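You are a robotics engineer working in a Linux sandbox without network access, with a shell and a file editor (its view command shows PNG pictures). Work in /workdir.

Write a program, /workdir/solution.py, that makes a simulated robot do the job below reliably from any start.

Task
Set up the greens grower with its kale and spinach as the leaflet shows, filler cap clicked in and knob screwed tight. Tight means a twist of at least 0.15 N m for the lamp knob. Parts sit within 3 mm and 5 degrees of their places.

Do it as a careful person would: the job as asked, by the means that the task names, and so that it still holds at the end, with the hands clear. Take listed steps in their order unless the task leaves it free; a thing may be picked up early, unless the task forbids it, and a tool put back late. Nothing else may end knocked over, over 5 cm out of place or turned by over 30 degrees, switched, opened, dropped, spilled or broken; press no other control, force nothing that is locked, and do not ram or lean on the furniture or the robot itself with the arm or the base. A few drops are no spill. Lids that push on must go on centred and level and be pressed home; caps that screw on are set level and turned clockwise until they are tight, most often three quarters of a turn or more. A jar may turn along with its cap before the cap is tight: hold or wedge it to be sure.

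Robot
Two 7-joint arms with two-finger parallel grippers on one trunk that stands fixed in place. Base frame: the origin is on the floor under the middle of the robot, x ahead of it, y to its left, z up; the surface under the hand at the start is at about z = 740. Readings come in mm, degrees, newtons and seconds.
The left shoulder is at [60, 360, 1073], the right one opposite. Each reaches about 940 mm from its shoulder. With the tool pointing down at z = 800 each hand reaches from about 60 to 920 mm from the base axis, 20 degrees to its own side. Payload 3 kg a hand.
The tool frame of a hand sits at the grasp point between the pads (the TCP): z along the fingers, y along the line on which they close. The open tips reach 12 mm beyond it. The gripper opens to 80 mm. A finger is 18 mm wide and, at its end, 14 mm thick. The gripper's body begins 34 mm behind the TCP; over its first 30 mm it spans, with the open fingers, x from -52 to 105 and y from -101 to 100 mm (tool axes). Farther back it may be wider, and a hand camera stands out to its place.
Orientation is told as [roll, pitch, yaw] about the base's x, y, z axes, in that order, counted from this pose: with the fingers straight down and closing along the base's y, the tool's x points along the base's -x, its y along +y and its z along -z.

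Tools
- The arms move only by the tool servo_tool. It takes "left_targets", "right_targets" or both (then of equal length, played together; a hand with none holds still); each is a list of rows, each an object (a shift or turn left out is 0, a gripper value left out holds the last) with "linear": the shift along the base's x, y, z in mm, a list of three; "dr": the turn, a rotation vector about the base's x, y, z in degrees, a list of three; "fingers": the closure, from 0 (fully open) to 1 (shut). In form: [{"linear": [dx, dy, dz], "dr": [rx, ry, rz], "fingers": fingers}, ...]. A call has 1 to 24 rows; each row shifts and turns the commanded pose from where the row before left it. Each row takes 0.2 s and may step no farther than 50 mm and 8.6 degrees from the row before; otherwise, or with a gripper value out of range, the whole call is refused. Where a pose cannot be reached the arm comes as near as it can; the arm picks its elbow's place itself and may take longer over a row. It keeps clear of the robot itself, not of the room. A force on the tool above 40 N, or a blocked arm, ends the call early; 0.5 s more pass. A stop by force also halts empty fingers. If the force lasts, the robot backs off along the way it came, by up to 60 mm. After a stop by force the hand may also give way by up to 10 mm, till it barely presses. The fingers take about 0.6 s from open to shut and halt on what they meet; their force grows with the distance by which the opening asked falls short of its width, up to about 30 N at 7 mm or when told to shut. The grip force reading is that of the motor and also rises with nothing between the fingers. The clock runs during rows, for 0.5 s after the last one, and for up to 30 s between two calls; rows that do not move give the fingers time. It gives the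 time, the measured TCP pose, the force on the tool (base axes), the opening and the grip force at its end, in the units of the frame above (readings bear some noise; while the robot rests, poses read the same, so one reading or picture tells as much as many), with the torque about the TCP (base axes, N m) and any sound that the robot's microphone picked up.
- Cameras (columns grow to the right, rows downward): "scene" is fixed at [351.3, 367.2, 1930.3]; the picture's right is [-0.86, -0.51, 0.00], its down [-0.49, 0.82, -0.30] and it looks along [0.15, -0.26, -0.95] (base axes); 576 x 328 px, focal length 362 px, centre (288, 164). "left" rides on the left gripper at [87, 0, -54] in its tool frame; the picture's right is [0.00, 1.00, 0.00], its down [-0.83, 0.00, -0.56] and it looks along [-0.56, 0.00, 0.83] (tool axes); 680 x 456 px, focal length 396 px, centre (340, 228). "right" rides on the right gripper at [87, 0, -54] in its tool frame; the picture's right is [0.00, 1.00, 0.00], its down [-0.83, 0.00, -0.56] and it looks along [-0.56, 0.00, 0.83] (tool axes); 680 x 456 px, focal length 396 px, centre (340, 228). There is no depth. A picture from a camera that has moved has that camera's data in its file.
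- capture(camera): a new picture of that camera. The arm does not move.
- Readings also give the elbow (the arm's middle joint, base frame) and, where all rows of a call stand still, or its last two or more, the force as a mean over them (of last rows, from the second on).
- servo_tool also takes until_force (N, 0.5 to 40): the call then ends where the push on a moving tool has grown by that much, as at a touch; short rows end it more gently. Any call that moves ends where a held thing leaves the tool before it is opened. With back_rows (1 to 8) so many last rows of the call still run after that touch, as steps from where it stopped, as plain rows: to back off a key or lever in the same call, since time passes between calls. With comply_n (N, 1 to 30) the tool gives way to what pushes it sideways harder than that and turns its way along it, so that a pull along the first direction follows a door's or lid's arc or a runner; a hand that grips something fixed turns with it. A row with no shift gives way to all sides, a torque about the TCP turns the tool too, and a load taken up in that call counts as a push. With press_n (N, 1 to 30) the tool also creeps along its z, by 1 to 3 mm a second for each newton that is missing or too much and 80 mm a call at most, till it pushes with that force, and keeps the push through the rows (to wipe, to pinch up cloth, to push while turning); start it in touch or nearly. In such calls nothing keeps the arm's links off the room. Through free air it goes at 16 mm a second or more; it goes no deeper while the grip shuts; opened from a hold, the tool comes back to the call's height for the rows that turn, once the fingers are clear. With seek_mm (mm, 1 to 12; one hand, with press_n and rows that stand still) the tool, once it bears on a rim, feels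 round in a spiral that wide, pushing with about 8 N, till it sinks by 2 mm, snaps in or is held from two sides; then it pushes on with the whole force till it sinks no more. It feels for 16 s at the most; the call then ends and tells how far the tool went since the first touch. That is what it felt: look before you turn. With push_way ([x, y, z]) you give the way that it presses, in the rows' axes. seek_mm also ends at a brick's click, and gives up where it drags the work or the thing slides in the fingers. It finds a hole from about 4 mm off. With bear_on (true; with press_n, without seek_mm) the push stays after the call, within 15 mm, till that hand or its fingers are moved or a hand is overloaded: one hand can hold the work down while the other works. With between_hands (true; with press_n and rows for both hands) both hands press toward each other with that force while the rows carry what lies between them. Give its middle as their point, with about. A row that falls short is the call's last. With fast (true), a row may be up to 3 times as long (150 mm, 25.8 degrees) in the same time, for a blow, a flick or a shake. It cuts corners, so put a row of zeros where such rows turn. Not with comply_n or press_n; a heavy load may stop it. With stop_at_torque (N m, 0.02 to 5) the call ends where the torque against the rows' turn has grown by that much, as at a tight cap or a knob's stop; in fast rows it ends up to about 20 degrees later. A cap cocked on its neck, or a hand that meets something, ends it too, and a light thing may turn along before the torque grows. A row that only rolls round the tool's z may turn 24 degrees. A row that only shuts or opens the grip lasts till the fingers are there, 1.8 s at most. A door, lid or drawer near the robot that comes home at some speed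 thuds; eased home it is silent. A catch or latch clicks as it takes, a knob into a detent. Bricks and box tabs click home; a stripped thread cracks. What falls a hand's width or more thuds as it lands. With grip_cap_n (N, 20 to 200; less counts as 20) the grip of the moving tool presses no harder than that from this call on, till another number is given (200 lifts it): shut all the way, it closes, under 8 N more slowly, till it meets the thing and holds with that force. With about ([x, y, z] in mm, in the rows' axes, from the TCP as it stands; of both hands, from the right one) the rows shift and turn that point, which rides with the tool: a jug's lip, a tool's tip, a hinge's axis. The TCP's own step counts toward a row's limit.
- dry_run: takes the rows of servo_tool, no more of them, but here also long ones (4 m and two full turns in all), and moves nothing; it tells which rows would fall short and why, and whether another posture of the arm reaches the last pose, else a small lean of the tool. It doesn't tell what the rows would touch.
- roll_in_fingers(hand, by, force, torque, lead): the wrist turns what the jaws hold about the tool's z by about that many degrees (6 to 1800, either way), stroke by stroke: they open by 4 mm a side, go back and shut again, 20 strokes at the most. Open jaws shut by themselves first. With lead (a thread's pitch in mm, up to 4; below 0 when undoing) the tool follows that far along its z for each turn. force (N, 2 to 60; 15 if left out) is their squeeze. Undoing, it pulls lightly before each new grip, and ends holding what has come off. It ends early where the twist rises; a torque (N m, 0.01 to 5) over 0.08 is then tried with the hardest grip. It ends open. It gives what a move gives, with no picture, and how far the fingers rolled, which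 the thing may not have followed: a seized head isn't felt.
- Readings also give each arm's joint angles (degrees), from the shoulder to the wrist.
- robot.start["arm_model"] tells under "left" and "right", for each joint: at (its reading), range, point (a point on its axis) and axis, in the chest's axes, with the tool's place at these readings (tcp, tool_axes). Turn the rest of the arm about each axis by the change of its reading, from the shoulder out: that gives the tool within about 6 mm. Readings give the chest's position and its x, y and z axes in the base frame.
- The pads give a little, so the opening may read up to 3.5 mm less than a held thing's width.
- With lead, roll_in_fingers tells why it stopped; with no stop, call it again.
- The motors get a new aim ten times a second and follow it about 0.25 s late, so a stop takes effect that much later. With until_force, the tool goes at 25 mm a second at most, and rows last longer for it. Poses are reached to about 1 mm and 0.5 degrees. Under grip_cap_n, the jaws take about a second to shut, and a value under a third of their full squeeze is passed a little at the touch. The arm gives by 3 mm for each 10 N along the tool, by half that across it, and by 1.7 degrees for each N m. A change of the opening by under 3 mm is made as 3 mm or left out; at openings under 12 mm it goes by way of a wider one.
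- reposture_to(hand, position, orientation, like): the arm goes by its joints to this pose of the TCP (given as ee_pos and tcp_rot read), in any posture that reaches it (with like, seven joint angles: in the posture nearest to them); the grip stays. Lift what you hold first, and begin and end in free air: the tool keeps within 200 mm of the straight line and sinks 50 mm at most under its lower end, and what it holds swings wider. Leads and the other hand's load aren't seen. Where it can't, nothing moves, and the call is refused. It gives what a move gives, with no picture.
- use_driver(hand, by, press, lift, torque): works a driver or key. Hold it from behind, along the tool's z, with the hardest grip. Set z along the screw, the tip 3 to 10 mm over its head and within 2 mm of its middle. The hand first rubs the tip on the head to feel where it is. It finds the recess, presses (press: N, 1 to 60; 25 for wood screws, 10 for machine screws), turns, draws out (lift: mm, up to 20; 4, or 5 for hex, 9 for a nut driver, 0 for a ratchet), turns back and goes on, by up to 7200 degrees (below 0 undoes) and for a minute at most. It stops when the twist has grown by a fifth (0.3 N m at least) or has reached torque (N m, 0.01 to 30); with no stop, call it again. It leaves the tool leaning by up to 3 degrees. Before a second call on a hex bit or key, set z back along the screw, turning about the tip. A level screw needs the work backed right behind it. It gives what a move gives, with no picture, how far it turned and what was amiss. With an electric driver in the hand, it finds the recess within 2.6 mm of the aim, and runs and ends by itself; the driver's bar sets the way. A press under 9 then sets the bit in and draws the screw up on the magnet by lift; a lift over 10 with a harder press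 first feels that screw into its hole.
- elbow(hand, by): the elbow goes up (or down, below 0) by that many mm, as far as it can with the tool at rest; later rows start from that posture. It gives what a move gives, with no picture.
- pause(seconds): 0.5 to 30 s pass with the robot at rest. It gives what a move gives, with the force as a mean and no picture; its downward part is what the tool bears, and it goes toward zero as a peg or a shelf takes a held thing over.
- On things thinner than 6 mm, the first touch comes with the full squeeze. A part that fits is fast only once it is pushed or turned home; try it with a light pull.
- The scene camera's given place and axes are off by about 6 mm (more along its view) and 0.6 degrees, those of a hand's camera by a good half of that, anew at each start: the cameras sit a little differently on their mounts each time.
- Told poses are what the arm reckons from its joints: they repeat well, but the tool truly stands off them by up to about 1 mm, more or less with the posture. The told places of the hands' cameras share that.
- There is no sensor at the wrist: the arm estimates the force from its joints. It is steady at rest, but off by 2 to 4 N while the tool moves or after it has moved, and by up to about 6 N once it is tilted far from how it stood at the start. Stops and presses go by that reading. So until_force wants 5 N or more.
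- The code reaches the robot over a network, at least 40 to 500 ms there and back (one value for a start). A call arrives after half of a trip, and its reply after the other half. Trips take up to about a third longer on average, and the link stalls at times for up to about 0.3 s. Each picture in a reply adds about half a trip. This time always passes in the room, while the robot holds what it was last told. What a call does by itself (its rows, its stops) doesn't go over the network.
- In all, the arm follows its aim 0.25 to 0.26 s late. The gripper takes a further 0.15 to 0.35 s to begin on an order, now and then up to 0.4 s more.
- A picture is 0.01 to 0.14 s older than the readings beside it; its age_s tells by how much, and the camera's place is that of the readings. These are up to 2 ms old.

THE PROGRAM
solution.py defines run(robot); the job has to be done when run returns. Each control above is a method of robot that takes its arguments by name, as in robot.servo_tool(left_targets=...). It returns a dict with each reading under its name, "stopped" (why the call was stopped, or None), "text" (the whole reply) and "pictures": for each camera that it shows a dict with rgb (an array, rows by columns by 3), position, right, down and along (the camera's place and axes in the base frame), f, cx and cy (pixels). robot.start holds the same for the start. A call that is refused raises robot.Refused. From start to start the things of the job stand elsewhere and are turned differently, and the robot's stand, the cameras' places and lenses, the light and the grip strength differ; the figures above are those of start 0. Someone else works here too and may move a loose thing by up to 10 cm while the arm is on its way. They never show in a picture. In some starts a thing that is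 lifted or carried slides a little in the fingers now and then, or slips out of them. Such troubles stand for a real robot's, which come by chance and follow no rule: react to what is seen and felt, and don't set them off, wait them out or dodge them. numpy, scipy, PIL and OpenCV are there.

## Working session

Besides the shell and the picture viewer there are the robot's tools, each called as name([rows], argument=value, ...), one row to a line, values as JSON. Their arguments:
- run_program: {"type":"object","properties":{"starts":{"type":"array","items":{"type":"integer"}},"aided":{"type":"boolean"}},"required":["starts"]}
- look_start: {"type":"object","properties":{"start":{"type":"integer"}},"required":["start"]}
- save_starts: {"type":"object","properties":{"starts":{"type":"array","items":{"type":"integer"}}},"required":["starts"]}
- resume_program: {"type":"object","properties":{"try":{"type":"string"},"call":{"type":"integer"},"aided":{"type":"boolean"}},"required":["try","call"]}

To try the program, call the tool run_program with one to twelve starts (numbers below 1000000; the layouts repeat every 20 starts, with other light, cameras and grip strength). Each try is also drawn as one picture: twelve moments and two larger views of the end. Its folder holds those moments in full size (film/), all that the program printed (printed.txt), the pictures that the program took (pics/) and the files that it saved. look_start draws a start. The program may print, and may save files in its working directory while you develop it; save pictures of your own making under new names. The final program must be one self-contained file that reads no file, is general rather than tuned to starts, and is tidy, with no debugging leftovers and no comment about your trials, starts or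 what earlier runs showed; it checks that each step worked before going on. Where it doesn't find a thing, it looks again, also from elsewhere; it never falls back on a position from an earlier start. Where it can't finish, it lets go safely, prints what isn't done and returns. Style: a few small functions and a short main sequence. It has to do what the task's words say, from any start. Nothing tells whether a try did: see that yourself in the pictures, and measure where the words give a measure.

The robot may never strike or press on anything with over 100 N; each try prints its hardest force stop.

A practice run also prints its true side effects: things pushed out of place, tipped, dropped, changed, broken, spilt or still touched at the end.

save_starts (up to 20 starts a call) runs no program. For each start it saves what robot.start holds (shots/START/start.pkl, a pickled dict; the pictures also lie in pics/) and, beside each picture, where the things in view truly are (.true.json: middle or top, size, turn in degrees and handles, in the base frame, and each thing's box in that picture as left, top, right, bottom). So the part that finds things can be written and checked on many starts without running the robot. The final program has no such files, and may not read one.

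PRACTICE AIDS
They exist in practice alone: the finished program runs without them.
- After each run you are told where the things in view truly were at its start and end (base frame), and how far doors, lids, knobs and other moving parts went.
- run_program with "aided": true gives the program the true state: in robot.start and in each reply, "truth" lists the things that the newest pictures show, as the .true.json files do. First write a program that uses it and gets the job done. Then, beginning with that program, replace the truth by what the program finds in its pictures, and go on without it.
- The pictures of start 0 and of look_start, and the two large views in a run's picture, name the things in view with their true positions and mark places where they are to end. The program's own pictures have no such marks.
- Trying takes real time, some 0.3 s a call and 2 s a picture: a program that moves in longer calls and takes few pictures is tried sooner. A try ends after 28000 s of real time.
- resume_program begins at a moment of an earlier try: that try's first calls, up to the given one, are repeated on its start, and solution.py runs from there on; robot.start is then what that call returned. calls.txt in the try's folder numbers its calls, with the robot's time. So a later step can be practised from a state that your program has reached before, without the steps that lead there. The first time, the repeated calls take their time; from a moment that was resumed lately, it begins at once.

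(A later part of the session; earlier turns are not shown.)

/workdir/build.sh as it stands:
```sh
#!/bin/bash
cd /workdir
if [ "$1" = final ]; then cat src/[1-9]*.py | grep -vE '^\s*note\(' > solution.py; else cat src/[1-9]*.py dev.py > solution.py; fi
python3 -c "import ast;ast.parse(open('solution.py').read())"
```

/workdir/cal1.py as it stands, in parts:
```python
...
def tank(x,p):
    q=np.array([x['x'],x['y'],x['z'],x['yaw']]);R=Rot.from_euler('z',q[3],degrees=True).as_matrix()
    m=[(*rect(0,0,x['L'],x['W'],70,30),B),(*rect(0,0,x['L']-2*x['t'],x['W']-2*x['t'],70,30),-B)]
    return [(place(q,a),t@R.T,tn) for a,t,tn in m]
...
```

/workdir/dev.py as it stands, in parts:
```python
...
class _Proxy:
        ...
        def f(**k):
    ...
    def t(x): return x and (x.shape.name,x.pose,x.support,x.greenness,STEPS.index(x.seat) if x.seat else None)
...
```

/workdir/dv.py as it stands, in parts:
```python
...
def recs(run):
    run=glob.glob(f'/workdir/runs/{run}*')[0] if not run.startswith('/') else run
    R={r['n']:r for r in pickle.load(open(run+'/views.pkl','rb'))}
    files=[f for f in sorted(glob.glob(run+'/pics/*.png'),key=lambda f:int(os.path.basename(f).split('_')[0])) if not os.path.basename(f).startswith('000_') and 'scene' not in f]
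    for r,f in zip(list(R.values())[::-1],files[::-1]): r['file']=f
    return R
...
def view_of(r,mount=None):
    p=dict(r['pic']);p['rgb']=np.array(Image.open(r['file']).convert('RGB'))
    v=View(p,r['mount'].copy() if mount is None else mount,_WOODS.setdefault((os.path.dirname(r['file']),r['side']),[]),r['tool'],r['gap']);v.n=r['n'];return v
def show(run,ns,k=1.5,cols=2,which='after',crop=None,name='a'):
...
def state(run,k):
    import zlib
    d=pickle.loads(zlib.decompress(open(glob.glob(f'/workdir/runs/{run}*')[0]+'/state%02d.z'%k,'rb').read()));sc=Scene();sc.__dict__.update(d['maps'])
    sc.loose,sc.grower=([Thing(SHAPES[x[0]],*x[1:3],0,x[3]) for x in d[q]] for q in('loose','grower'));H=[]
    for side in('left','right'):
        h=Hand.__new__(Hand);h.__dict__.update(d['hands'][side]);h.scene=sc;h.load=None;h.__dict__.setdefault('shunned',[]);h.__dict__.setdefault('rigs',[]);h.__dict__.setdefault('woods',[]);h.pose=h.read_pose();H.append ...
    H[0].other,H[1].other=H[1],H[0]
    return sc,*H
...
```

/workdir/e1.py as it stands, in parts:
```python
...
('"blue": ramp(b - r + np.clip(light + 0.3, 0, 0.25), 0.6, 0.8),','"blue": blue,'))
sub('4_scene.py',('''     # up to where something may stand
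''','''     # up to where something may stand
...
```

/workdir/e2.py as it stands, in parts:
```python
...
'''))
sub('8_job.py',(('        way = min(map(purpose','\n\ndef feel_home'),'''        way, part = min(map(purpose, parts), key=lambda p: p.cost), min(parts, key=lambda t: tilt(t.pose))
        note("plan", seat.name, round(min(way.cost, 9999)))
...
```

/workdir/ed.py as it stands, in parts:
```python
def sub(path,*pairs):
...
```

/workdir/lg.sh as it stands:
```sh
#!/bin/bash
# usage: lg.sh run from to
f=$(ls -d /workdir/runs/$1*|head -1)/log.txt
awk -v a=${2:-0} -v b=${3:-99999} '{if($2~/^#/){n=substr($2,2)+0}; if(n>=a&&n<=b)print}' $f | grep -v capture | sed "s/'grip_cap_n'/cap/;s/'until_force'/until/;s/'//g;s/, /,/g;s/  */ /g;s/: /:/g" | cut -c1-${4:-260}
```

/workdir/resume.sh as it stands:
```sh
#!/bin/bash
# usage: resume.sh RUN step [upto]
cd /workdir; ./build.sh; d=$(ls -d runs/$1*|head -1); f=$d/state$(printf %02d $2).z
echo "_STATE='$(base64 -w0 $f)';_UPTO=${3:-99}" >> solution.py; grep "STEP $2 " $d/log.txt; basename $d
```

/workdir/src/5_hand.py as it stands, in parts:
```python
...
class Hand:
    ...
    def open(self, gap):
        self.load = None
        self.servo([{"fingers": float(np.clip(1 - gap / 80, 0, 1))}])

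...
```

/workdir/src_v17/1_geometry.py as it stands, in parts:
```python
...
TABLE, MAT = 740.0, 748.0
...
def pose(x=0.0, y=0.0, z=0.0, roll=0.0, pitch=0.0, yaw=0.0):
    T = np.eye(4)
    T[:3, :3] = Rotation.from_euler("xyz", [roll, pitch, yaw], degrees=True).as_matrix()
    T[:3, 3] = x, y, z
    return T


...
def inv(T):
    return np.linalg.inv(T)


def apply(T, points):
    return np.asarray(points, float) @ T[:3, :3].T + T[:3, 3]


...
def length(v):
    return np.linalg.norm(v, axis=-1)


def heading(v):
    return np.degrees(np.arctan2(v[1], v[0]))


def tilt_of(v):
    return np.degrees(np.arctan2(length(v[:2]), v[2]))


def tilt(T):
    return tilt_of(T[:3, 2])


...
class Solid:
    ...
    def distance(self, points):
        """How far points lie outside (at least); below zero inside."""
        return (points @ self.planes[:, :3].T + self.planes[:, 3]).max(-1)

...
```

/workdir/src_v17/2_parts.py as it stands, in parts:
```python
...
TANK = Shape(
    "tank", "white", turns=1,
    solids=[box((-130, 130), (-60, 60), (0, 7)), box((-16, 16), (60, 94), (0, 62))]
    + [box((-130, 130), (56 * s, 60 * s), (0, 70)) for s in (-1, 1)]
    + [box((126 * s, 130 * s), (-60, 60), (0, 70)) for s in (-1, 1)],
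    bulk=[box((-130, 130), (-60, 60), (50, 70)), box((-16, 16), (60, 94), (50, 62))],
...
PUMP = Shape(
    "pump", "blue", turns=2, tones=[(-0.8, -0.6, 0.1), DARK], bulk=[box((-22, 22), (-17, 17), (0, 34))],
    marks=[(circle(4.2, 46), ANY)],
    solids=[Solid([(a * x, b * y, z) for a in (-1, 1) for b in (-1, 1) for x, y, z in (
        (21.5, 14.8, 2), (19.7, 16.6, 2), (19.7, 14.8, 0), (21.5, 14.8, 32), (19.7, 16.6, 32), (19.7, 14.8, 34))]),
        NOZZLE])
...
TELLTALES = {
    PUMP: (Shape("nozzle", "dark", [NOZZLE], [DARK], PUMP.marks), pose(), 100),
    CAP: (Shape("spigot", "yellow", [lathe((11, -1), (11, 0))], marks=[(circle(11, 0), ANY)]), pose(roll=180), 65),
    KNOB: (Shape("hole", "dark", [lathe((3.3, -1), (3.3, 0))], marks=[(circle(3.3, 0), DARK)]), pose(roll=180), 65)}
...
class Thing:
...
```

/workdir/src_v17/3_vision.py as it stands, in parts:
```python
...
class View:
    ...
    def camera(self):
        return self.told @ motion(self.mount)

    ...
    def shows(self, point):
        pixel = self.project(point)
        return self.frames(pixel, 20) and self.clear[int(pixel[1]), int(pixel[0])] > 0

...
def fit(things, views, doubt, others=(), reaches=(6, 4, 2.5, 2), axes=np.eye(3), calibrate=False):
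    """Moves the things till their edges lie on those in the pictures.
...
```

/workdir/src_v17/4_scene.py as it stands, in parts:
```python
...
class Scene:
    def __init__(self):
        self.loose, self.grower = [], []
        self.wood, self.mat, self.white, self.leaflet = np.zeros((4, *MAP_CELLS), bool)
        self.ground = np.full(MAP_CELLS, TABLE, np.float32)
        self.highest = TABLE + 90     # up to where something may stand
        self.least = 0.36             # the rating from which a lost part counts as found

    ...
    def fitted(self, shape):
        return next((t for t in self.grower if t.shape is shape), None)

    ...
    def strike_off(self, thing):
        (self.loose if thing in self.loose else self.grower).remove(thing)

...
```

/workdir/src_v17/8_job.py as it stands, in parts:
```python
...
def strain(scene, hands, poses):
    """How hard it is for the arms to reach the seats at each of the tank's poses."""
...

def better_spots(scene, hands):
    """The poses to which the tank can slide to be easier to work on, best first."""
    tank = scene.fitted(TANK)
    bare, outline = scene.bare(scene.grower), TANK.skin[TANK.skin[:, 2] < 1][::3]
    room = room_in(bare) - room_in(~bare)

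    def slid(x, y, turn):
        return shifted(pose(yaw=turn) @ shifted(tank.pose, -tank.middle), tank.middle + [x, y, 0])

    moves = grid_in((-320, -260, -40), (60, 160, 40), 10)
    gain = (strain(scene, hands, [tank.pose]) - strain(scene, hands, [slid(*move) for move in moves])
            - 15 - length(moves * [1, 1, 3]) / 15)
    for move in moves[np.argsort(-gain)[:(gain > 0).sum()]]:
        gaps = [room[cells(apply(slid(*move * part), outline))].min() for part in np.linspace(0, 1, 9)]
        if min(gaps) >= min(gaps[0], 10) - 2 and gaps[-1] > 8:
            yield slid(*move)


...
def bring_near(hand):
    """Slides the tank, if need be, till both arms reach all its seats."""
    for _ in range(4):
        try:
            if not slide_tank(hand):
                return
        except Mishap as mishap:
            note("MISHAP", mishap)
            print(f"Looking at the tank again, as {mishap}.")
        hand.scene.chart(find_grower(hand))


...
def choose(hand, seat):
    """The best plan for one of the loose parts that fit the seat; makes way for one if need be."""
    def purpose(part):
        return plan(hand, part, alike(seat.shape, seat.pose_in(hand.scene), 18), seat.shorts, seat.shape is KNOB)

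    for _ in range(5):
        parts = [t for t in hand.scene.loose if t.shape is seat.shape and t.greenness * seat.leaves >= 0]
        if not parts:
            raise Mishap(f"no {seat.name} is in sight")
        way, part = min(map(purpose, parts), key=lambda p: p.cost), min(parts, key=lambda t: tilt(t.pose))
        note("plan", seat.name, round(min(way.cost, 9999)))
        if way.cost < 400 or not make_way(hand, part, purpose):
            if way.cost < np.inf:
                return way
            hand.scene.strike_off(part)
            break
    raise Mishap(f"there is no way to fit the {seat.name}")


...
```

```bash
cd /workdir; python3 -c "
from dv import *
show('037_start127',[54,70],k=2,cols=2,crop=(170,60,510,340))
R=recs('037_start127')
for n in (54,70):
    r=R[n];v=view_of(r);f=r['fits'][0];t=Thing(PUMP,f['after'])
    shape, place, slant = TELLTALES[PUMP]
    for roll in (0,90,180,270):
        T=t.pose@pose(z=17,roll=roll)@pose(z=-17);m=Thing(shape,T@place)
        facing=tilt_of(apply(inv(m.pose), v.camera[:3, 3]));fit([m],[v],(0.7, 0.7, 0.7, 0.1, 0.1, 0.1), reaches=(4, 3, 2))
        print(n,roll,round(tilt(T)),round(facing),v.shows(m.middle),round(m.support,2),m.edges)
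"; ./lg.sh 037_start127 70 100 170
```

```text
54 0 17 11 True 0.1 52
54 90 107 73 True 0.2 45
54 180 163 167 True 0.2 20
54 270 73 96 True 0.0 31
70 0 163 109 True 0.06 36
70 90 73 23 True 0.03 69
70 180 17 58 True 0.49 60
70 270 107 151 True 0.0 28
229 fit pump [70] d [0.72 2.5 0.06] [-0.4 0.4 -0.8] sup 0.78
229 MISHAP the pump lies another way round
229 RECOVER 70 after call 70
231 #71 servo r {n:3,d:[0.0,0.0,101.3]} [773.7,-82.3,918.8] [-0.7,-11.9,84.6] F [-0.2,-0.9,0.1] g 53.0 0.0 
233 #72 repos r {} [537.0,-13.4,970.1] [-0.2,-0.1,30.3] F [0.3,-0.5,1.1] g 53.0 0.0 
235 #73 servo r {n:1,d:[0,0,0],f:0.0} [537.0,-13.4,970.0] [-0.2,-0.1,30.0] F [0.5,-0.3,1.4] g 80.0 0.0 
238 #75 repos r {} [628.3,-50.9,970.4] [0.1,-0.1,105.2] F [-0.3,-0.8,0.5] g 80.0 0.0 
238 fit tank [74,76] d [0.09 0. 0. ] [ 0. -0. 0.] sup 0.98
241 #77 repos r {} [704.8,-101.2,1010.5] [0.0,7.8,15.0] F [0.9,-0.6,0.5] g 80.0 0.0 
244 #79 repos r {} [773.5,-153.9,1010.4] [0.0,8.0,89.9] F [-0.7,0.2,0.2] g 80.0 0.1 
248 #81 repos r {} [737.7,-22.0,1010.0] [-0.1,7.9,-59.8] F [-0.1,-0.2,1.9] g 80.0 0.3 
248 plan pump 9999
248 aside right pump 17 to (0,False) [386. 50.] True
254 #83 repos r {} [775.1,-71.9,920.0] [-0.3,3.5,83.8] F [-0.3,-1.0,1.2] g 80.0 0.1 
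256 #84 servo r {n:1,d:[0,0,0],f:0.34} [775.1,-71.8,920.0] [-0.3,3.5,83.7] F [-0.2,-0.8,1.3] g 53.0 0.0 
257 #85 servo r {n:2,d:[0.0,0.0,-80.0]} [775.2,-72.4,840.5] [-0.3,3.5,83.7] F [-0.3,-0.4,0.2] g 53.0 0.0 
257 fit pump [86] d [-0.29 -0.17 -0.15] [ 1. -0.1 0.3] sup 0.80
258 #87 servo r {n:1,d:[-0.3,-0.4,-30.1]} [774.8,-72.9,809.7] [-0.1,2.6,83.7] F [0.3,-0.4,1.0] g 53.0 0.0 
260 #88 servo r {until:8,n:6,d:[0.0,0.0,-30.0]} [774.9,-72.9,780.0] [-0.1,2.6,83.8] F [0.0,0.3,1.3] g 53.0 0.1 
261 #89 servo r {cap:200,n:2,d:[0,0,0],f:1.0} [774.8,-73.0,780.0] [-0.1,2.6,83.8] F [0.2,0.3,1.0] g 43.7 24.2 
262 #90 servo r {n:3,d:[0.0,0.0,30.0]} [774.7,-72.9,809.3] [0.0,2.6,83.8] F [-1.2,-0.8,-0.3] g 43.7 24.2 
263 #91 servo r {n:3,d:[0.0,0.0,119.5]} [774.8,-72.7,929.1] [-0.1,2.5,83.8] F [-0.3,-1.1,0.2] g 43.7 24.1 
266 #92 repos r {} [385.5,49.4,926.3] [0.2,-13.6,51.5] F [0.9,-1.1,0.2] g 43.7 23.8 
266 fit pump [93] d [-0.82 -0.52 -0.1 ] [-0. 0.1 -0.1] sup 0.84
268 #94 servo r {n:4,d:[-0.9,-0.3,-125.3]} [385.0,49.1,801.2] [0.1,-13.9,51.6] F [0.5,-0.8,0.5] g 43.7 24.3 
270 #95 servo r {until:5,n:7,d:[0.0,0.0,-26.0]} [385.1,48.8,776.0] [0.1,-13.8,51.5] F [0.2,-1.0,1.6] g 43.7 24.1 STOP row 7 (right hand):force 
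271 #96 servo r {n:1,d:[0,0,0],f:0.33} [385.1,48.8,776.0] [0.1,-13.8,51.5] F [-0.1,-1.2,2.1] g 53.7 0.1 
273 #97 servo r {n:3,d:[0.0,0.0,40.0]} [385.0,48.9,815.5] [0.1,-13.9,51.5] F [0.6,-0.1,0.7] g 53.7 0.1 
274 #98 servo r {n:3,d:[0.0,0.0,103.1]} [384.5,48.7,918.7] [0.1,-13.8,51.5] F [1.2,-0.5,1.3] g 53.7 0.1 
276 #99 repos r {} [351.6,15.4,958.3] [0.1,7.9,44.8] F [0.3,-1.3,-0.5] g 53.7 0.1 
277 #100 servo r {n:1,d:[0,0,0],f:0.0} [351.8,15.4,958.4] [0.1,8.0,44.8] F [0.6,-1.1,-0.7] g 79.8 0.1 
```

View /workdir/v/a.png

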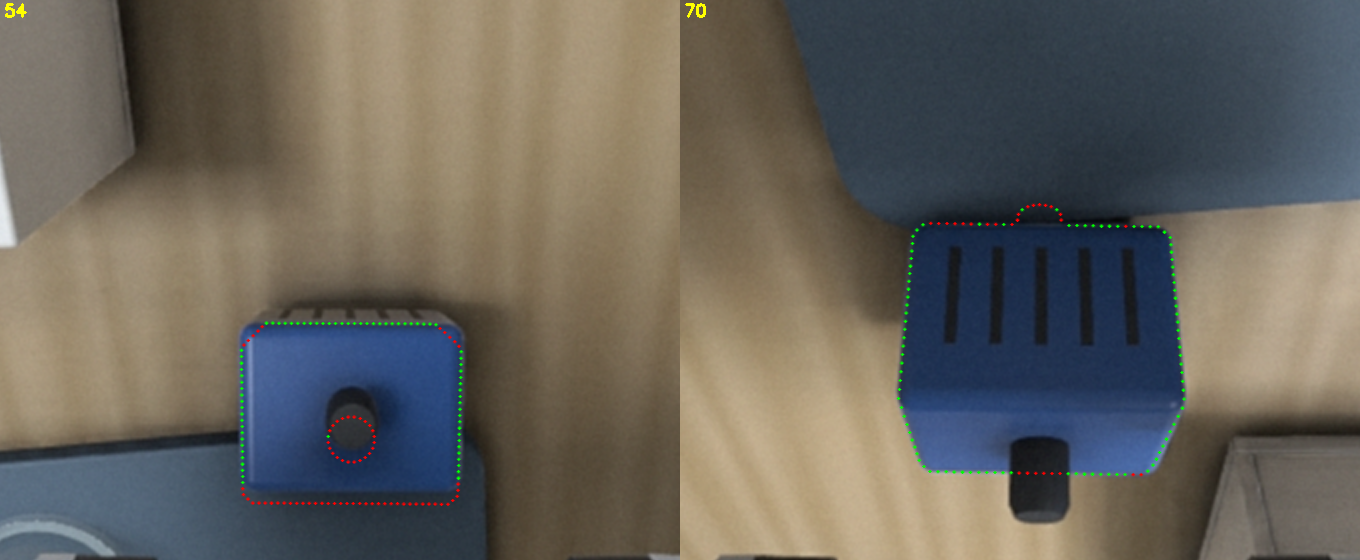

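```bash
cd /workdir; ./build.sh
```

```text
(no output)
```

run_program(starts=[128,130,132,133,134,135])

```text
start 128: the program ran to its end; ended at 1056 s after 419 calls; force stops 0; side effects: none; picture: runs/038_start128/film.png
truly, at the start (base frame, mm): grower tank middle [717.0, 207.0, 775.0], turned 174.0 degrees; water pump middle [829.0, -2.0, 771.0], turned -173.0 degrees; planting deck middle [768.0, 527.0, 765.0], turned -81.0 degrees; net basket middle [677.0, -171.0, 774.0], turned -121.0 degrees; kale plug middle [661.0, 33.0, 751.0], turned 23.0 degrees; clear dome middle [741.0, -32.0, 767.0], turned -90.0 degrees; net basket middle [571.0, -40.0, 774.0], turned 14.0 degrees; kale plug middle [644.0, -50.0, 773.0], turned -133.0 degrees; clear dome middle [741.0, -104.0, 767.0], turned -90.0 degrees; net basket middle [593.0, -176.0, 774.0], turned -90.0 degrees; spinach plug middle [844.0, -319.0, 751.0], turned -27.0 degrees; clear dome middle [741.0, -176.0, 767.0], turned -90.0 degrees; net basket middle [492.0, -117.0, 766.0], turned -163.0 degrees; spinach plug middle [667.0, -104.0, 773.0], turned -90.0 degrees; clear dome middle [756.0, -283.0, 767.0], turned 58.0 degrees; water gauge middle [813.0, -248.0, 784.0], turned -90.0 degrees
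truly, at the end (base frame, mm): grower tank middle [547.0, 117.0, 775.0], turned -176.0 degrees; planting deck middle [547.0, 135.0, 820.0], turned -176.0 degrees; net basket middle [517.0, 115.0, 801.0], turned -99.0 degrees; kale plug middle [661.0, 33.0, 751.0], turned 23.0 degrees; clear dome middle [741.0, -32.0, 767.0], turned -90.0 degrees; net basket middle [458.0, 112.0, 801.0], turned 27.0 degrees; kale plug middle [637.0, 122.0, 804.0], turned -147.0 degrees; clear dome middle [741.0, -104.0, 767.0], turned -90.0 degrees; net basket middle [637.0, 123.0, 801.0], turned -64.0 degrees; spinach plug middle [844.0, -319.0, 751.0], turned -27.0 degrees; clear dome middle [741.0, -176.0, 767.0], turned -90.0 degrees; net basket middle [578.0, 120.0, 801.0], turned -149.0 degrees; spinach plug middle [667.0, -104.0, 773.0], turned -90.0 degrees; clear dome middle [756.0, -283.0, 767.0], turned 58.0 degrees; water gauge middle [813.0, -248.0, 784.0], turned -90.0 degrees; lamp post middle [557.0, 497.0, 763.0], turned 16.0 degrees
Trying the pump again, as the arm finds no way.
Trying the kale plug again, as there is no way to fit the kale plug.
Trying the kale plug again, as there is no way to fit the kale plug.
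Trying the kale plug again, as there is no way to fit the kale plug.
Trying the kale plug again, as there is no way to fit the kale plug.
Trying the kale plug again, as there is no way to fit the kale plug.
Trying the kale plug again, as there is no way to fit the kale plug.
Trying the kale plug again, as there is no way to fit the kale plug.
Trying the kale plug again, as there is no way to fit the kale plug.
Trying the kale plug again, as there is no way to fit the kale plug.
Stopped, as there is no way to fit the kale plug. Not fitted: kale plug, spinach plug, spinach plug, dome, dome, dome, dome, gauge, filler cap, post, lamp, knob.

start 130: the program ran to its end; ended at 978 s after 475 calls; force stops 0; side effects: none; picture: runs/038_start130/film.png
truly, at the start (base frame, mm): grower tank middle [571.0, 75.0, 775.0], turned 172.0 degrees; water pump middle [763.0, -132.0, 771.0], turned -90.0 degrees; planting deck middle [728.0, 378.0, 765.0], turned -95.0 degrees; net basket middle [543.0, -132.0, 774.0], turned -90.0 degrees; kale plug middle [617.0, -276.0, 773.0], turned -90.0 degrees; clear dome middle [691.0, -132.0, 767.0], turned -90.0 degrees; net basket middle [543.0, -204.0, 774.0], turned -90.0 degrees; kale plug middle [631.0, -113.0, 773.0], turned 175.0 degrees; clear dome middle [691.0, -204.0, 767.0], turned -90.0 degrees; net basket middle [525.0, -299.0, 774.0], turned 68.0 degrees; spinach plug middle [590.0, -360.0, 773.0], turned 142.0 degrees; clear dome middle [691.0, -276.0, 767.0], turned -90.0 degrees; spinach plug middle [595.0, -193.0, 773.0], turned -129.0 degrees; clear dome middle [691.0, -348.0, 767.0], turned -90.0 degrees; water gauge middle [763.0, -348.0, 784.0], turned -90.0 degrees; lamp post middle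 [516.0, 398.0, 763.0], turned 51.0 degrees
truly, at the end (base frame, mm): grower tank middle [571.0, 75.0, 775.0], turned 172.0 degrees; planting deck middle [574.0, 93.0, 820.0], turned 172.0 degrees; net basket middle [601.0, 71.0, 801.0], turned -84.0 degrees; kale plug middle [601.0, 72.0, 804.0], turned -69.0 degrees; clear dome middle [660.0, 63.0, 837.0], turned -98.0 degrees; kale plug middle [660.0, 62.0, 804.0], turned -175.0 degrees; clear dome middle [601.0, 72.0, 837.0], turned -100.0 degrees; net basket middle [542.0, 79.0, 801.0], turned 90.0 degrees; spinach plug middle [542.0, 79.0, 804.0], turned -169.0 degrees; clear dome middle [482.0, 87.0, 837.0], turned -67.0 degrees; net basket middle [482.0, 87.0, 801.0], turned 41.0 degrees; spinach plug middle [482.0, 87.0, 804.0], turned -92.0 degrees; clear dome middle [541.0, 79.0, 837.0], turned -97.0 degrees; lamp post middle [563.0, 17.0, 863.0], turned 82.0 degrees; lamp hood middle [567.0, 56.0, 941.0], turned 172.0 degrees; filler cap middle [499.0, 137.0, 818.0], turned -90.0 degrees
Trying the pump again, as the pump is not where it was.
Trying the pump again, as the pump slipped out.

start 132: the program ran to its end; ended at 976 s after 473 calls; force stops 0; side effects: none; picture: runs/038_start132/film.png
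truly, at the start (base frame, mm): grower tank middle [605.0, 160.0, 775.0], turned -90.0 degrees; water pump middle [713.0, -32.0, 771.0], turned -90.0 degrees; planting deck middle [678.0, 455.0, 765.0], turned -93.0 degrees; net basket middle [493.0, -32.0, 774.0], turned -90.0 degrees; kale plug middle [542.0, -56.0, 773.0], turned -173.0 degrees; clear dome middle [616.0, -11.0, 767.0], turned 85.0 degrees; net basket middle [493.0, -104.0, 774.0], turned -90.0 degrees; kale plug middle [725.0, 37.0, 765.0], turned -48.0 degrees; clear dome middle [659.0, -88.0, 767.0], turned 171.0 degrees; net basket middle [493.0, -176.0, 774.0], turned -90.0 degrees; spinach plug middle [788.0, -128.0, 751.0], turned 86.0 degrees; clear dome middle [641.0, -176.0, 767.0], turned -90.0 degrees; net basket middle [469.0, -260.0, 774.0], turned 32.0 degrees; spinach plug middle [553.0, -151.0, 773.0], turned 150.0 degrees; clear dome middle [626.0, -242.0, 767.0], turned -154.0 degrees; water gauge middle [713.0, -248.0, 784.0], turned -90.0 degrees
truly, at the end (base frame, mm): grower tank middle [526.0, 162.0, 775.0], turned -90.0 degrees; planting deck middle [508.0, 162.0, 820.0], turned -90.0 degrees; net basket middle [526.0, 192.0, 801.0], turned -68.0 degrees; kale plug middle [526.0, 192.0, 804.0], turned -154.0 degrees; clear dome middle [528.0, 72.0, 837.0], turned 154.0 degrees; net basket middle [526.0, 253.0, 801.0], turned -70.0 degrees; kale plug middle [527.0, 253.0, 804.0], turned -24.0 degrees; clear dome middle [526.0, 253.0, 837.0], turned -158.0 degrees; net basket middle [527.0, 133.0, 801.0], turned -58.0 degrees; spinach plug middle [528.0, 72.0, 804.0], turned 152.0 degrees; clear dome middle [527.0, 132.0, 837.0], turned 11.0 degrees; net basket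 middle [527.0, 72.0, 801.0], turned 71.0 degrees; spinach plug middle [526.0, 132.0, 804.0], turned -179.0 degrees; clear dome middle [526.0, 192.0, 837.0], turned -117.0 degrees; water gauge middle [475.0, 243.0, 795.0], turned -89.0 degrees; lamp post middle [584.0, 161.0, 863.0], turned -180.0 degrees
Trying the filler cap again, as the filler cap is not where it was.

start 133: the program ran to its end; ended at 887 s after 465 calls; force stops 0; side effects: none; picture: runs/038_start133/film.png
truly, at the start (base frame, mm): grower tank middle [639.0, -3.0, 775.0], turned 164.0 degrees; water pump middle [722.0, -192.0, 771.0], turned 38.0 degrees; planting deck middle [668.0, 297.0, 765.0], turned -85.0 degrees; net basket middle [493.0, -182.0, 774.0], turned -90.0 degrees; kale plug middle [593.0, -293.0, 773.0], turned 87.0 degrees; clear dome middle [641.0, -182.0, 767.0], turned -90.0 degrees; net basket middle [493.0, -254.0, 774.0], turned -90.0 degrees; kale plug middle [568.0, -238.0, 773.0], turned 179.0 degrees; clear dome middle [641.0, -254.0, 767.0], turned -90.0 degrees; net basket middle [493.0, -326.0, 774.0], turned -90.0 degrees; spinach plug middle [757.0, -464.0, 751.0], turned 18.0 degrees; clear dome middle [641.0, -326.0, 767.0], turned -90.0 degrees; net basket middle [352.0, -197.0, 766.0], turned 57.0 degrees; spinach plug middle [544.0, -283.0, 773.0], turned 132.0 degrees; clear dome middle [648.0, -442.0, 766.0], turned -39.0 degrees; water gauge middle [713.0, -398.0, 784.0], turned -90.0 degrees
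truly, at the end (base frame, mm): grower tank middle [639.0, -3.0, 775.0], turned 164.0 degrees; planting deck middle [644.0, 15.0, 820.0], turned 164.0 degrees; clear dome middle [609.0, 6.0, 837.0], turned -48.0 degrees; net basket middle [668.0, -10.0, 801.0], turned -76.0 degrees; kale plug middle [668.0, -10.0, 804.0], turned -175.0 degrees; net basket middle [610.0, 6.0, 801.0], turned -66.0 degrees; spinach plug middle [551.0, 23.0, 804.0], turned 79.0 degrees; clear dome middle [669.0, -10.0, 837.0], turned -126.0 degrees; net basket middle [552.0, 23.0, 801.0], turned 72.0 degrees; spinach plug middle [610.0, 7.0, 804.0], turned 145.0 degrees; clear dome middle [552.0, 23.0, 837.0], turned 64.0 degrees; lamp post middle [622.0, -58.0, 863.0], turned -16.0 degrees; lamp hood middle [633.0, -21.0, 941.0], turned 163.0 degrees; filler cap middle [576.0, 69.0, 818.0], turned -18.0 degrees; lamp knob middle [622.0, -56.0, 964.0], turned 74.0 degrees

start 134: the program ran to its end; ended at 974 s after 496 calls; force stops 0; side effects: none; picture: runs/038_start134/film.png
truly, at the start (base frame, mm): grower tank middle [607.0, 4.0, 775.0], turned -177.0 degrees; water pump middle [724.0, -182.0, 771.0], turned 125.0 degrees; planting deck middle [673.0, 299.0, 765.0], turned -88.0 degrees; net basket middle [493.0, -182.0, 774.0], turned -90.0 degrees; kale plug middle [585.0, -270.0, 773.0], turned 179.0 degrees; clear dome middle [641.0, -182.0, 767.0], turned -90.0 degrees; net basket middle [493.0, -254.0, 774.0], turned -90.0 degrees; kale plug middle [552.0, -171.0, 773.0], turned -94.0 degrees; clear dome middle [642.0, -266.0, 767.0], turned 9.0 degrees; net basket middle [577.0, -340.0, 774.0], turned 156.0 degrees; spinach plug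 middle [567.0, -398.0, 773.0], turned -90.0 degrees; clear dome middle [641.0, -326.0, 767.0], turned -90.0 degrees; net basket middle [340.0, -245.0, 766.0], turned 0.0 degrees; spinach plug middle [553.0, -227.0, 773.0], turned -169.0 degrees; clear dome middle [514.0, -416.0, 767.0], turned -14.0 degrees; water gauge middle [713.0, -398.0, 784.0], turned -90.0 degrees
truly, at the end (base frame, mm): grower tank middle [606.0, 5.0, 775.0], turned -176.0 degrees; planting deck middle [605.0, 23.0, 820.0], turned -176.0 degrees; net basket middle [637.0, 8.0, 801.0], turned -65.0 degrees; clear dome middle [695.0, 12.0, 837.0], turned -85.0 degrees; net basket middle [576.0, 3.0, 801.0], turned -56.0 degrees; kale plug middle [636.0, 7.0, 804.0], turned -108.0 degrees; clear dome middle [636.0, 8.0, 837.0], turned 3.0 degrees; spinach plug middle [516.0, -3.0, 804.0], turned -112.0 degrees; clear dome middle [576.0, 3.0, 837.0], turned -65.0 degrees; spinach plug middle [576.0, 2.0, 804.0], turned -136.0 degrees; clear dome middle [516.0, -2.0, 837.0], turned 40.0 degrees; lamp post middle [609.0, -53.0, 863.0], turned 4.0 degrees; lamp hood middle [606.0, -14.0, 941.0], turned -177.0 degrees; lamp knob middle [608.0, -51.0, 964.0], turned -74.0 degrees; slate blue board middle [588.0, 296.0, 749.0], turned -88.0 degrees
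Trying the spinach plug again, as the fingers missed the plug.

start 135: the program ran to its end; ended at 1024 s after 514 calls; force stops 0; side effects: none; picture: runs/038_start135/film.png
truly, at the start (base frame, mm): grower tank middle [683.0, 110.0, 775.0], turned 91.0 degrees; water pump middle [752.0, -75.0, 771.0], turned 24.0 degrees; planting deck middle [721.0, 472.0, 765.0], turned -82.0 degrees; net basket middle [543.0, -82.0, 774.0], turned -90.0 degrees; kale plug middle [617.0, -226.0, 773.0], turned -90.0 degrees; clear dome middle [691.0, -82.0, 767.0], turned -90.0 degrees; net basket middle [543.0, -154.0, 774.0], turned -90.0 degrees; kale plug middle [617.0, -82.0, 773.0], turned -90.0 degrees; clear dome middle [691.0, -154.0, 767.0], turned -90.0 degrees; net basket middle [543.0, -226.0, 774.0], turned -90.0 degrees; spinach plug middle [563.0, -300.0, 773.0], turned 99.0 degrees; clear dome middle [691.0, -226.0, 767.0], turned -90.0 degrees; net basket middle [415.0, -235.0, 766.0], turned -46.0 degrees; spinach plug middle [604.0, -146.0, 773.0], turned -157.0 degrees; clear dome middle [691.0, -298.0, 767.0], turned -90.0 degrees; water gauge middle [763.0, -298.0, 784.0], turned -90.0 degrees
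truly, at the end (base frame, mm): grower tank middle [592.0, 100.0, 775.0], turned 121.0 degrees; planting deck middle [607.0, 109.0, 820.0], turned 121.0 degrees; kale plug middle [607.0, 73.0, 804.0], turned -57.0 degrees; clear dome middle [545.0, 176.0, 837.0], turned -99.0 degrees; net basket middle [607.0, 74.0, 801.0], turned -49.0 degrees; kale plug middle [639.0, 22.0, 804.0], turned -77.0 degrees; clear dome middle [638.0, 22.0, 837.0], turned -48.0 degrees; net basket middle [577.0, 125.0, 801.0], turned -41.0 degrees; clear dome middle [577.0, 125.0, 837.0], turned -20.0 degrees; net basket middle [546.0, 177.0, 801.0], turned -70.0 degrees; spinach plug middle [576.0, 125.0, 804.0], turned -140.0 degrees; clear dome middle [607.0, 73.0, 837.0], turned -53.0 degrees; lamp post middle [542.0, 70.0, 863.0], turned -59.0 degrees; lamp hood middle [576.0, 89.0, 941.0], turned 120.0 degrees; lamp knob middle [544.0, 71.0, 964.0], turned -172.0 degrees; slate blue board middle [637.0, 460.0, 749.0], turned -82.0 degrees
Trying the basket again, as the fingers missed the basket.
```

```bash
cd /workdir; grep -v '^[0-9]* *fit\|#' runs/038_start128/log.txt | cut -c1-420 | head -70
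```

```text
44 parts [('pos', 556, 497, 763, 90, 0.8), ('lam', 638, 508, 760, 0, 0.95)]
44 parts []
44 left mount [-4.76  0.42 -3.08  0.5   0.42 -0.27] [718.6 224.8 740. ] 174 0.9890476190476191
44 near [('dec', 767, 527, 765, 0, 0.86), ('pos', 556, 497, 763, 90, 0.88), ('lam', 638, 508, 760, 0, 0.95), ('fil', 813, -104, 758, 0, 1.0), ('bas', 571, -41, 774, 0, 1.0), ('plu', 661, 40, 751, 85, 0.96, -0.33), ('plu', 644, -51, 781, 0, 0.98, -0.61), ('dom', 741, -32, 766, 0, 0.89), ('plu', 667, -105, 781, 0, 0.99, 0.74), ('pum', 829, -3, 771, 0, 0.86)]
44 slide [173. 108.  -0.] [-0.  0. 10.] [40. 58. 58.]
122 parts [('fil', 813, -102, 758, 0, 0.96), ('kno', 800, -198, 758, 0, 0.96), ('dom', 756, -281, 766, 0, 0.9), ('plu', 844, -325, 751, 86, 0.92, 0.21), ('pum', 829, 0, 771, 0, 0.89), ('bas', 677, -169, 774, 0, 0.89), ('bas', 593, -175, 774, 0, 0.88), ('dom', 741, -30, 766, 0, 0.86), ('dom', 741, -102, 766, 0, 0.85), ('plu', 644, -49, 781, 0, 0.81, -0.57), ('bas', 492, -116, 766, 0, 0.8), ('bas', 571, -39, 774, 0, 0.
122 parts [('plu', 667, -102, 781, 0, 0.61, 0.69)]
122 right mount [ 0.92  0.73  3.   -0.07 -0.24 -0.07] [546.  136.5 740. ] 0.9698375870069605
122 STEP 0 pump after call 50
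122 plan pump 9999
122 aside right pump 0 to (np.float64(0.0), True) [468. -14.] True
189 inspect ('pum', 468, -14, 763, 0, 0.0) [('pum', 468, -12, 763, 0, 0.92)]
189 plan pump 197
203 MISHAP the arm finds no way
230 plan pump 9999
230 aside right pump 0 to (0, False) [420. -24.] True
261 inspect ('pum', 420, -24, 763, 0, 0.0) [('pum', 420, -23, 763, 0, 0.88)]
261 plan pump 5
281 depth pump [0.08 0.53 7.22]
296 depth pump [-0.03  0.27  0.17]
299 seated pump [-0.2 -0.1  0.7] 0.7 0.76 0.94
299 STEP 1 deck after call 151
309 plan deck 11
329 depth deck [ 0.26 -0.25 -0.23]
331 seated deck [-0.2 -0.8  0.5] 0.4 0.85 0.84
331 STEP 2 basket after call 175
331 plan basket 1
357 depth basket [ 0.04  0.35 -0.59]
359 seated basket [-0.3  0.3  0.1] 0.7 1.0 0.85
359 STEP 3 basket after call 195
359 plan basket 0
380 depth basket [ 0.19  0.52 -0.46]
383 seated basket [-0.1  0.   0.2] 0.8 1.0 0.83
383 STEP 4 basket after call 214
383 plan basket 1
404 depth basket [ 0.43  0.14 -0.34]
406 seated basket [-0.6 -0.3  0.2] 0.9 1.0 0.84
406 STEP 5 basket after call 233
406 plan basket 1
426 depth basket [ 0.26 -0.1  -0.35]
428 seated basket [ 0.1 -0.2  0.3] 0.7 1.0 0.85
428 STEP 6 kale plug after call 252
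428 plan kale plug 17
447 depth kale plug [ 0.2   0.32 14.58]
450 plant [0.89 0.01 0.66]
450 STEP 7 kale plug after call 271
450 plan kale plug 9999
450 MISHAP there is no way to fit the kale plug
450 RECOVER 272 after call 271
498 plant [0. 0. 0.]
498 stock [('plu', 661, 42, 751, 87, 0.79, -0.04)]
513 inspect ('plu', 661, 42, 751, 87, 0.82, -0.04) [('plu', 661, 42, 751, 88, 0.84, -0.1)]
513 plan kale plug 9999
513 MISHAP there is no way to fit the kale plug
513 RECOVER 290 after call 289
558 plant [0. 0. 0.]
558 stock [('plu', 661, 42, 751, 87, 0.91, -0.06)]
574 inspect ('plu', 661, 42, 751, 87, 0.91, -0.06) [('plu', 661, 41, 751, 88, 0.78, -0.11)]
574 plan kale plug 9999
574 MISHAP there is no way to fit the kale plug
574 RECOVER 306 after call 305
621 plant [0. 0. 0.]
621 stock [('plu', 661, 42, 751, 87, 0.86, -0.07)]
638 inspect ('plu', 661, 42, 751, 87, 0.86, -0.07) [('plu', 661, 42, 751, 87, 0.78, -0.11)]
638 plan kale plug 9999
638 MISHAP there is no way to fit the kale plug
638 RECOVER 322 after call 321
686 plant [0. 0. 0.]
686 stock [('plu', 661, 42, 751, 87, 0.87, -0.09)]
701 inspect ('plu', 661, 42, 751, 87, 0.88, -0.09) [('plu', 661, 42, 751, 86, 0.82, -0.13)]
```

View /workdir/runs/038_start128/film.png

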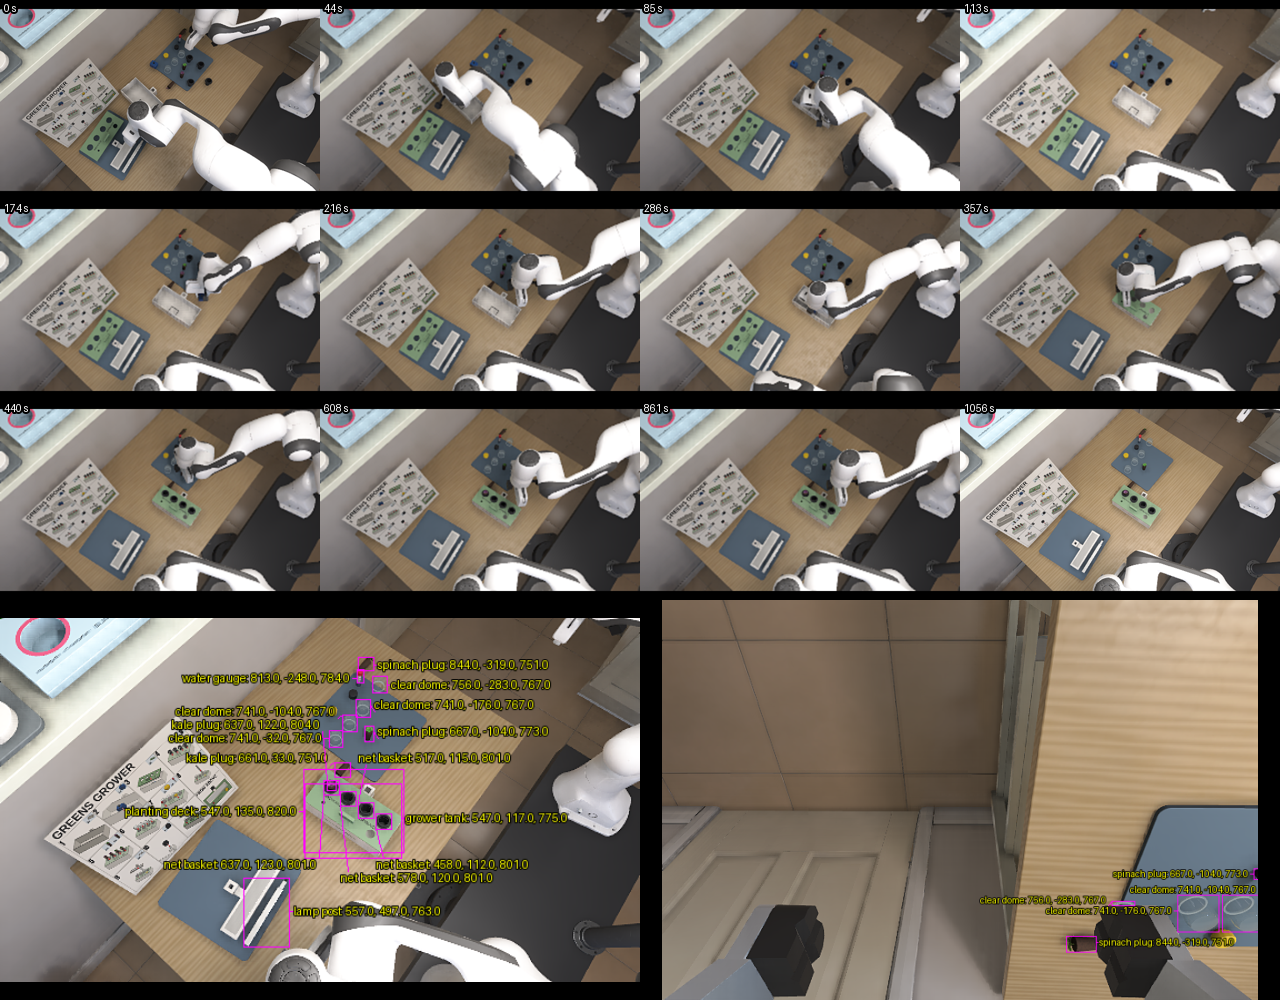

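```bash
cd /workdir; cat > q2.py <<'E'
from ed import sub
sub('4_scene.py',
('''        self.least = 0.36 ''','''        self.cramped = []             # places from which a part could not be taken
        self.least = 0.36 '''))
sub('8_job.py',
('''def better_spots(scene, hands):''','''def hemming(scene, poses):
    """How much the tank, at each of these poses, is in the way of the parts that lie around it."""
    needs = [(t.middle, 110 if t.lying else 60, 0.3) for t in scene.loose] + [(at, 130, 2) for at in scene.cramped]
    frames, cost = inv([scene.fitted(TANK).pose, *poses]), np.zeros(len(poses))
    for spot, room, weight in needs:
        points = frames[:, :3] @ [*spot[:2], TABLE + 55, 1]
        gaps = np.min([solid.distance(points) for solid in TANK.bulk], axis=0)
        cost += weight * np.maximum(room - gaps[1:], 0) * (gaps[0] > 0)
    return cost


def better_spots(scene, hands):'''),
('''    gain = (strain(scene, hands, [tank.pose]) - strain(scene, hands, [slid(*move) for move in moves])
            - 15 - length(moves * [1, 1, 3]) / 15)
''','''    poses = [tank.pose] + [slid(*move) for move in moves]
    trouble = strain(scene, hands, poses) + hemming(scene, poses)
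    gain = trouble[0] - trouble[1:] - 15 - length(moves * [1, 1, 3]) / 15
'''),
('''            hand.scene.strike_off(part)
            break
''','''            hand.scene.strike_off(part)
            hand.scene.cramped.append(part.middle)
            break
'''),
('''    """Slides the tank, if need be, till both arms reach all its seats."""''','''    """Slides the tank, if need be, till both arms reach all its seats and the parts around it."""'''))
E
python3 q2.py; cat > q3.py <<'E'
from dv import *
import sys
# state at the pump step for every layout: where would the tank go (from its present place and from the start place)
seen=set()
for d in sorted(glob.glob('runs/0*_start*'),reverse=True):
    s=int(d.split('start')[1])
    if s%20 in seen or not os.path.exists(d+'/state00.z'): continue
    try: sc,L,R=state(os.path.basename(d),0)
    except Exception as e: print(d,e);continue
    seen.add(s%20);tank=sc.fitted(TANK);now=tank.pose.copy()
    import re
    m=re.search(r'left mount \[.*?\] \[(.*?)\] (\S+)',open(d+'/log.txt').read());p=[float(x) for x in m[1].split()]
    tank.pose=pose(*p,yaw=float(m[2]))
    g=next(better_spots(sc,(L,R)),tank.pose)
    f=lambda T:'(%4.0f %4.0f %5.0f s%3.0f h%3.0f)'%(*T[:2,3],heading(T[:3,0]),strain(sc,(L,R),[T])[0],hemming(sc,[T])[0])
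    print(s%20,s,'start',f(tank.pose),'was',f(now),'new',f(g),flush=True)
E
python3 q3.py
```

```text
15 135 start ( 700  108    91 s 97 h  4) was ( 607  111   121 s  2 h  6) new ( 587  127   121 s  0 h  0)
14 134 start ( 605   22  -177 s  0 h  0) was ( 606   22  -177 s  0 h  0) new ( 605   22  -177 s  0 h  0)
13 133 start ( 643   16   164 s  2 h  0) was ( 644   14   164 s  2 h  0) new ( 643   16   164 s  2 h  0)
12 132 start ( 587  159   -90 s151 h  6) was ( 508  162   -90 s  0 h  4) new ( 497  159   -90 s  0 h  0)
10 130 start ( 575   93   172 s  0 h  0) was ( 573   93   172 s  0 h  0) new ( 575   93   172 s  0 h  0)
8 128 start ( 719  225   174 s397 h  5) was ( 546  137  -176 s  7 h 21) new ( 483  174  -166 s  0 h  0)
9 129 start ( 594   56     6 s  0 h  0) was ( 595   55     6 s  0 h  0) new ( 594   56     6 s  0 h  0)
7 127 start ( 689   78   176 s 96 h  0) was ( 609   44   176 s  0 h  4) new ( 612   58   166 s  0 h  0)
6 126 start ( 610  218  -169 s134 h  0) was ( 511  160  -159 s  5 h  3) new ( 493  178  -179 s  0 h  0)
5 125 start ( 688   83   -17 s243 h  0) was ( 615   46    -6 s  0 h  1) new ( 601   62    -7 s  0 h  0)
4 124 start ( 582   36    -8 s  0 h  0) was ( 580   35    -8 s  0 h  0) new ( 582   36    -8 s  0 h  0)
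19 139 start ( 602    9    12 s  0 h  1) was ( 602   10    12 s  0 h  0) new ( 602    9    12 s  0 h  1)
11 131 start ( 625  186   156 s 79 h  0) was ( 571  147   146 s  2 h  0) new ( 568  145   146 s  0 h  0)
3 123 start ( 802  116  -179 s582 h  0) was ( 602   78   170 s  5 h  8) new ( 582   86  -179 s  0 h  0)
2 122 start ( 574  170  -159 s 55 h  0) was ( 541  133  -159 s  5 h  6) new ( 514  150  -159 s  0 h  0)
1 121 start ( 572   26   177 s  0 h  0) was ( 570   26   177 s  0 h  0) new ( 572   26   177 s  0 h  0)
0 120 start ( 569   98   164 s  0 h  0) was ( 569   99   164 s  0 h  0) new ( 569   98   164 s  0 h  0)
17 77 start ( 670  128   172 s 91 h  0) was ( 597   70   178 s  0 h  3) new ( 593   88   162 s  0 h  0)
16 76 start ( 586  210   -90 s257 h  8) was ( 448  195   -70 s  0 h  5) new ( 456  200   -90 s  1 h  4)
```

```bash
cd /workdir; ./resume.sh 038_start128 7 10
```

```text
450 STEP 7 kale plug after call 271
038_start128
```

resume_program(try="038_start128", call=271)

```text
start 128: the program ran to its end; ended at 728 s after 146 calls; force stops 0; side effects: none; picture: runs/039_start128/film.png
truly, at the start (base frame, mm): grower tank middle [717.0, 207.0, 775.0], turned 174.0 degrees; water pump middle [829.0, -2.0, 771.0], turned -173.0 degrees; planting deck middle [768.0, 527.0, 765.0], turned -81.0 degrees; net basket middle [677.0, -171.0, 774.0], turned -121.0 degrees; kale plug middle [661.0, 33.0, 751.0], turned 23.0 degrees; clear dome middle [741.0, -32.0, 767.0], turned -90.0 degrees; net basket middle [571.0, -40.0, 774.0], turned 14.0 degrees; kale plug middle [644.0, -50.0, 773.0], turned -133.0 degrees; clear dome middle [741.0, -104.0, 767.0], turned -90.0 degrees; net basket middle [593.0, -176.0, 774.0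], turned -90.0 degrees; spinach plug middle [844.0, -319.0, 751.0], turned -27.0 degrees; clear dome middle [741.0, -176.0, 767.0], turned -90.0 degrees; net basket middle [492.0, -117.0, 766.0], turned -163.0 degrees; spinach plug middle [667.0, -104.0, 773.0], turned -90.0 degrees; clear dome middle [756.0, -283.0, 767.0], turned 58.0 degrees; water gauge middle [813.0, -248.0, 784.0], turned -90.0 degrees
truly, at the end (base frame, mm): grower tank middle [493.0, 170.0, 775.0], turned -140.0 degrees; planting deck middle [482.0, 184.0, 820.0], turned -139.0 degrees; net basket middle [471.0, 150.0, 801.0], turned -62.0 degrees; kale plug middle [517.0, 190.0, 804.0], turned 133.0 degrees; clear dome middle [741.0, -32.0, 767.0], turned -90.0 degrees; net basket middle [426.0, 113.0, 801.0], turned 64.0 degrees; kale plug middle [562.0, 229.0, 804.0], turned -111.0 degrees; clear dome middle [741.0, -104.0, 767.0], turned -90.0 degrees; net basket middle [563.0, 229.0, 801.0], turned -27.0 degrees; spinach plug middle [425.0, 112.0, 804.0], turned 150.0 degrees; clear dome middle [741.0, -176.0, 767.0], turned -90.0 degrees; net basket middle [517.0, 191.0, 801.0], turned -111.0 degrees; spinach plug middle [472.0, 150.0, 804.0], turned -51.0 degrees; clear dome middle [756.0, -283.0, 767.0], turned 58.0 degrees; water gauge middle [813.0, -248.0, 784.0], turned -90.0 degrees; lamp post middle [557.0, 497.0, 763.0], turned 32.0 degrees
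Trying the kale plug again, as there is no way to fit the kale plug.
EXC KeyError('upto')
```

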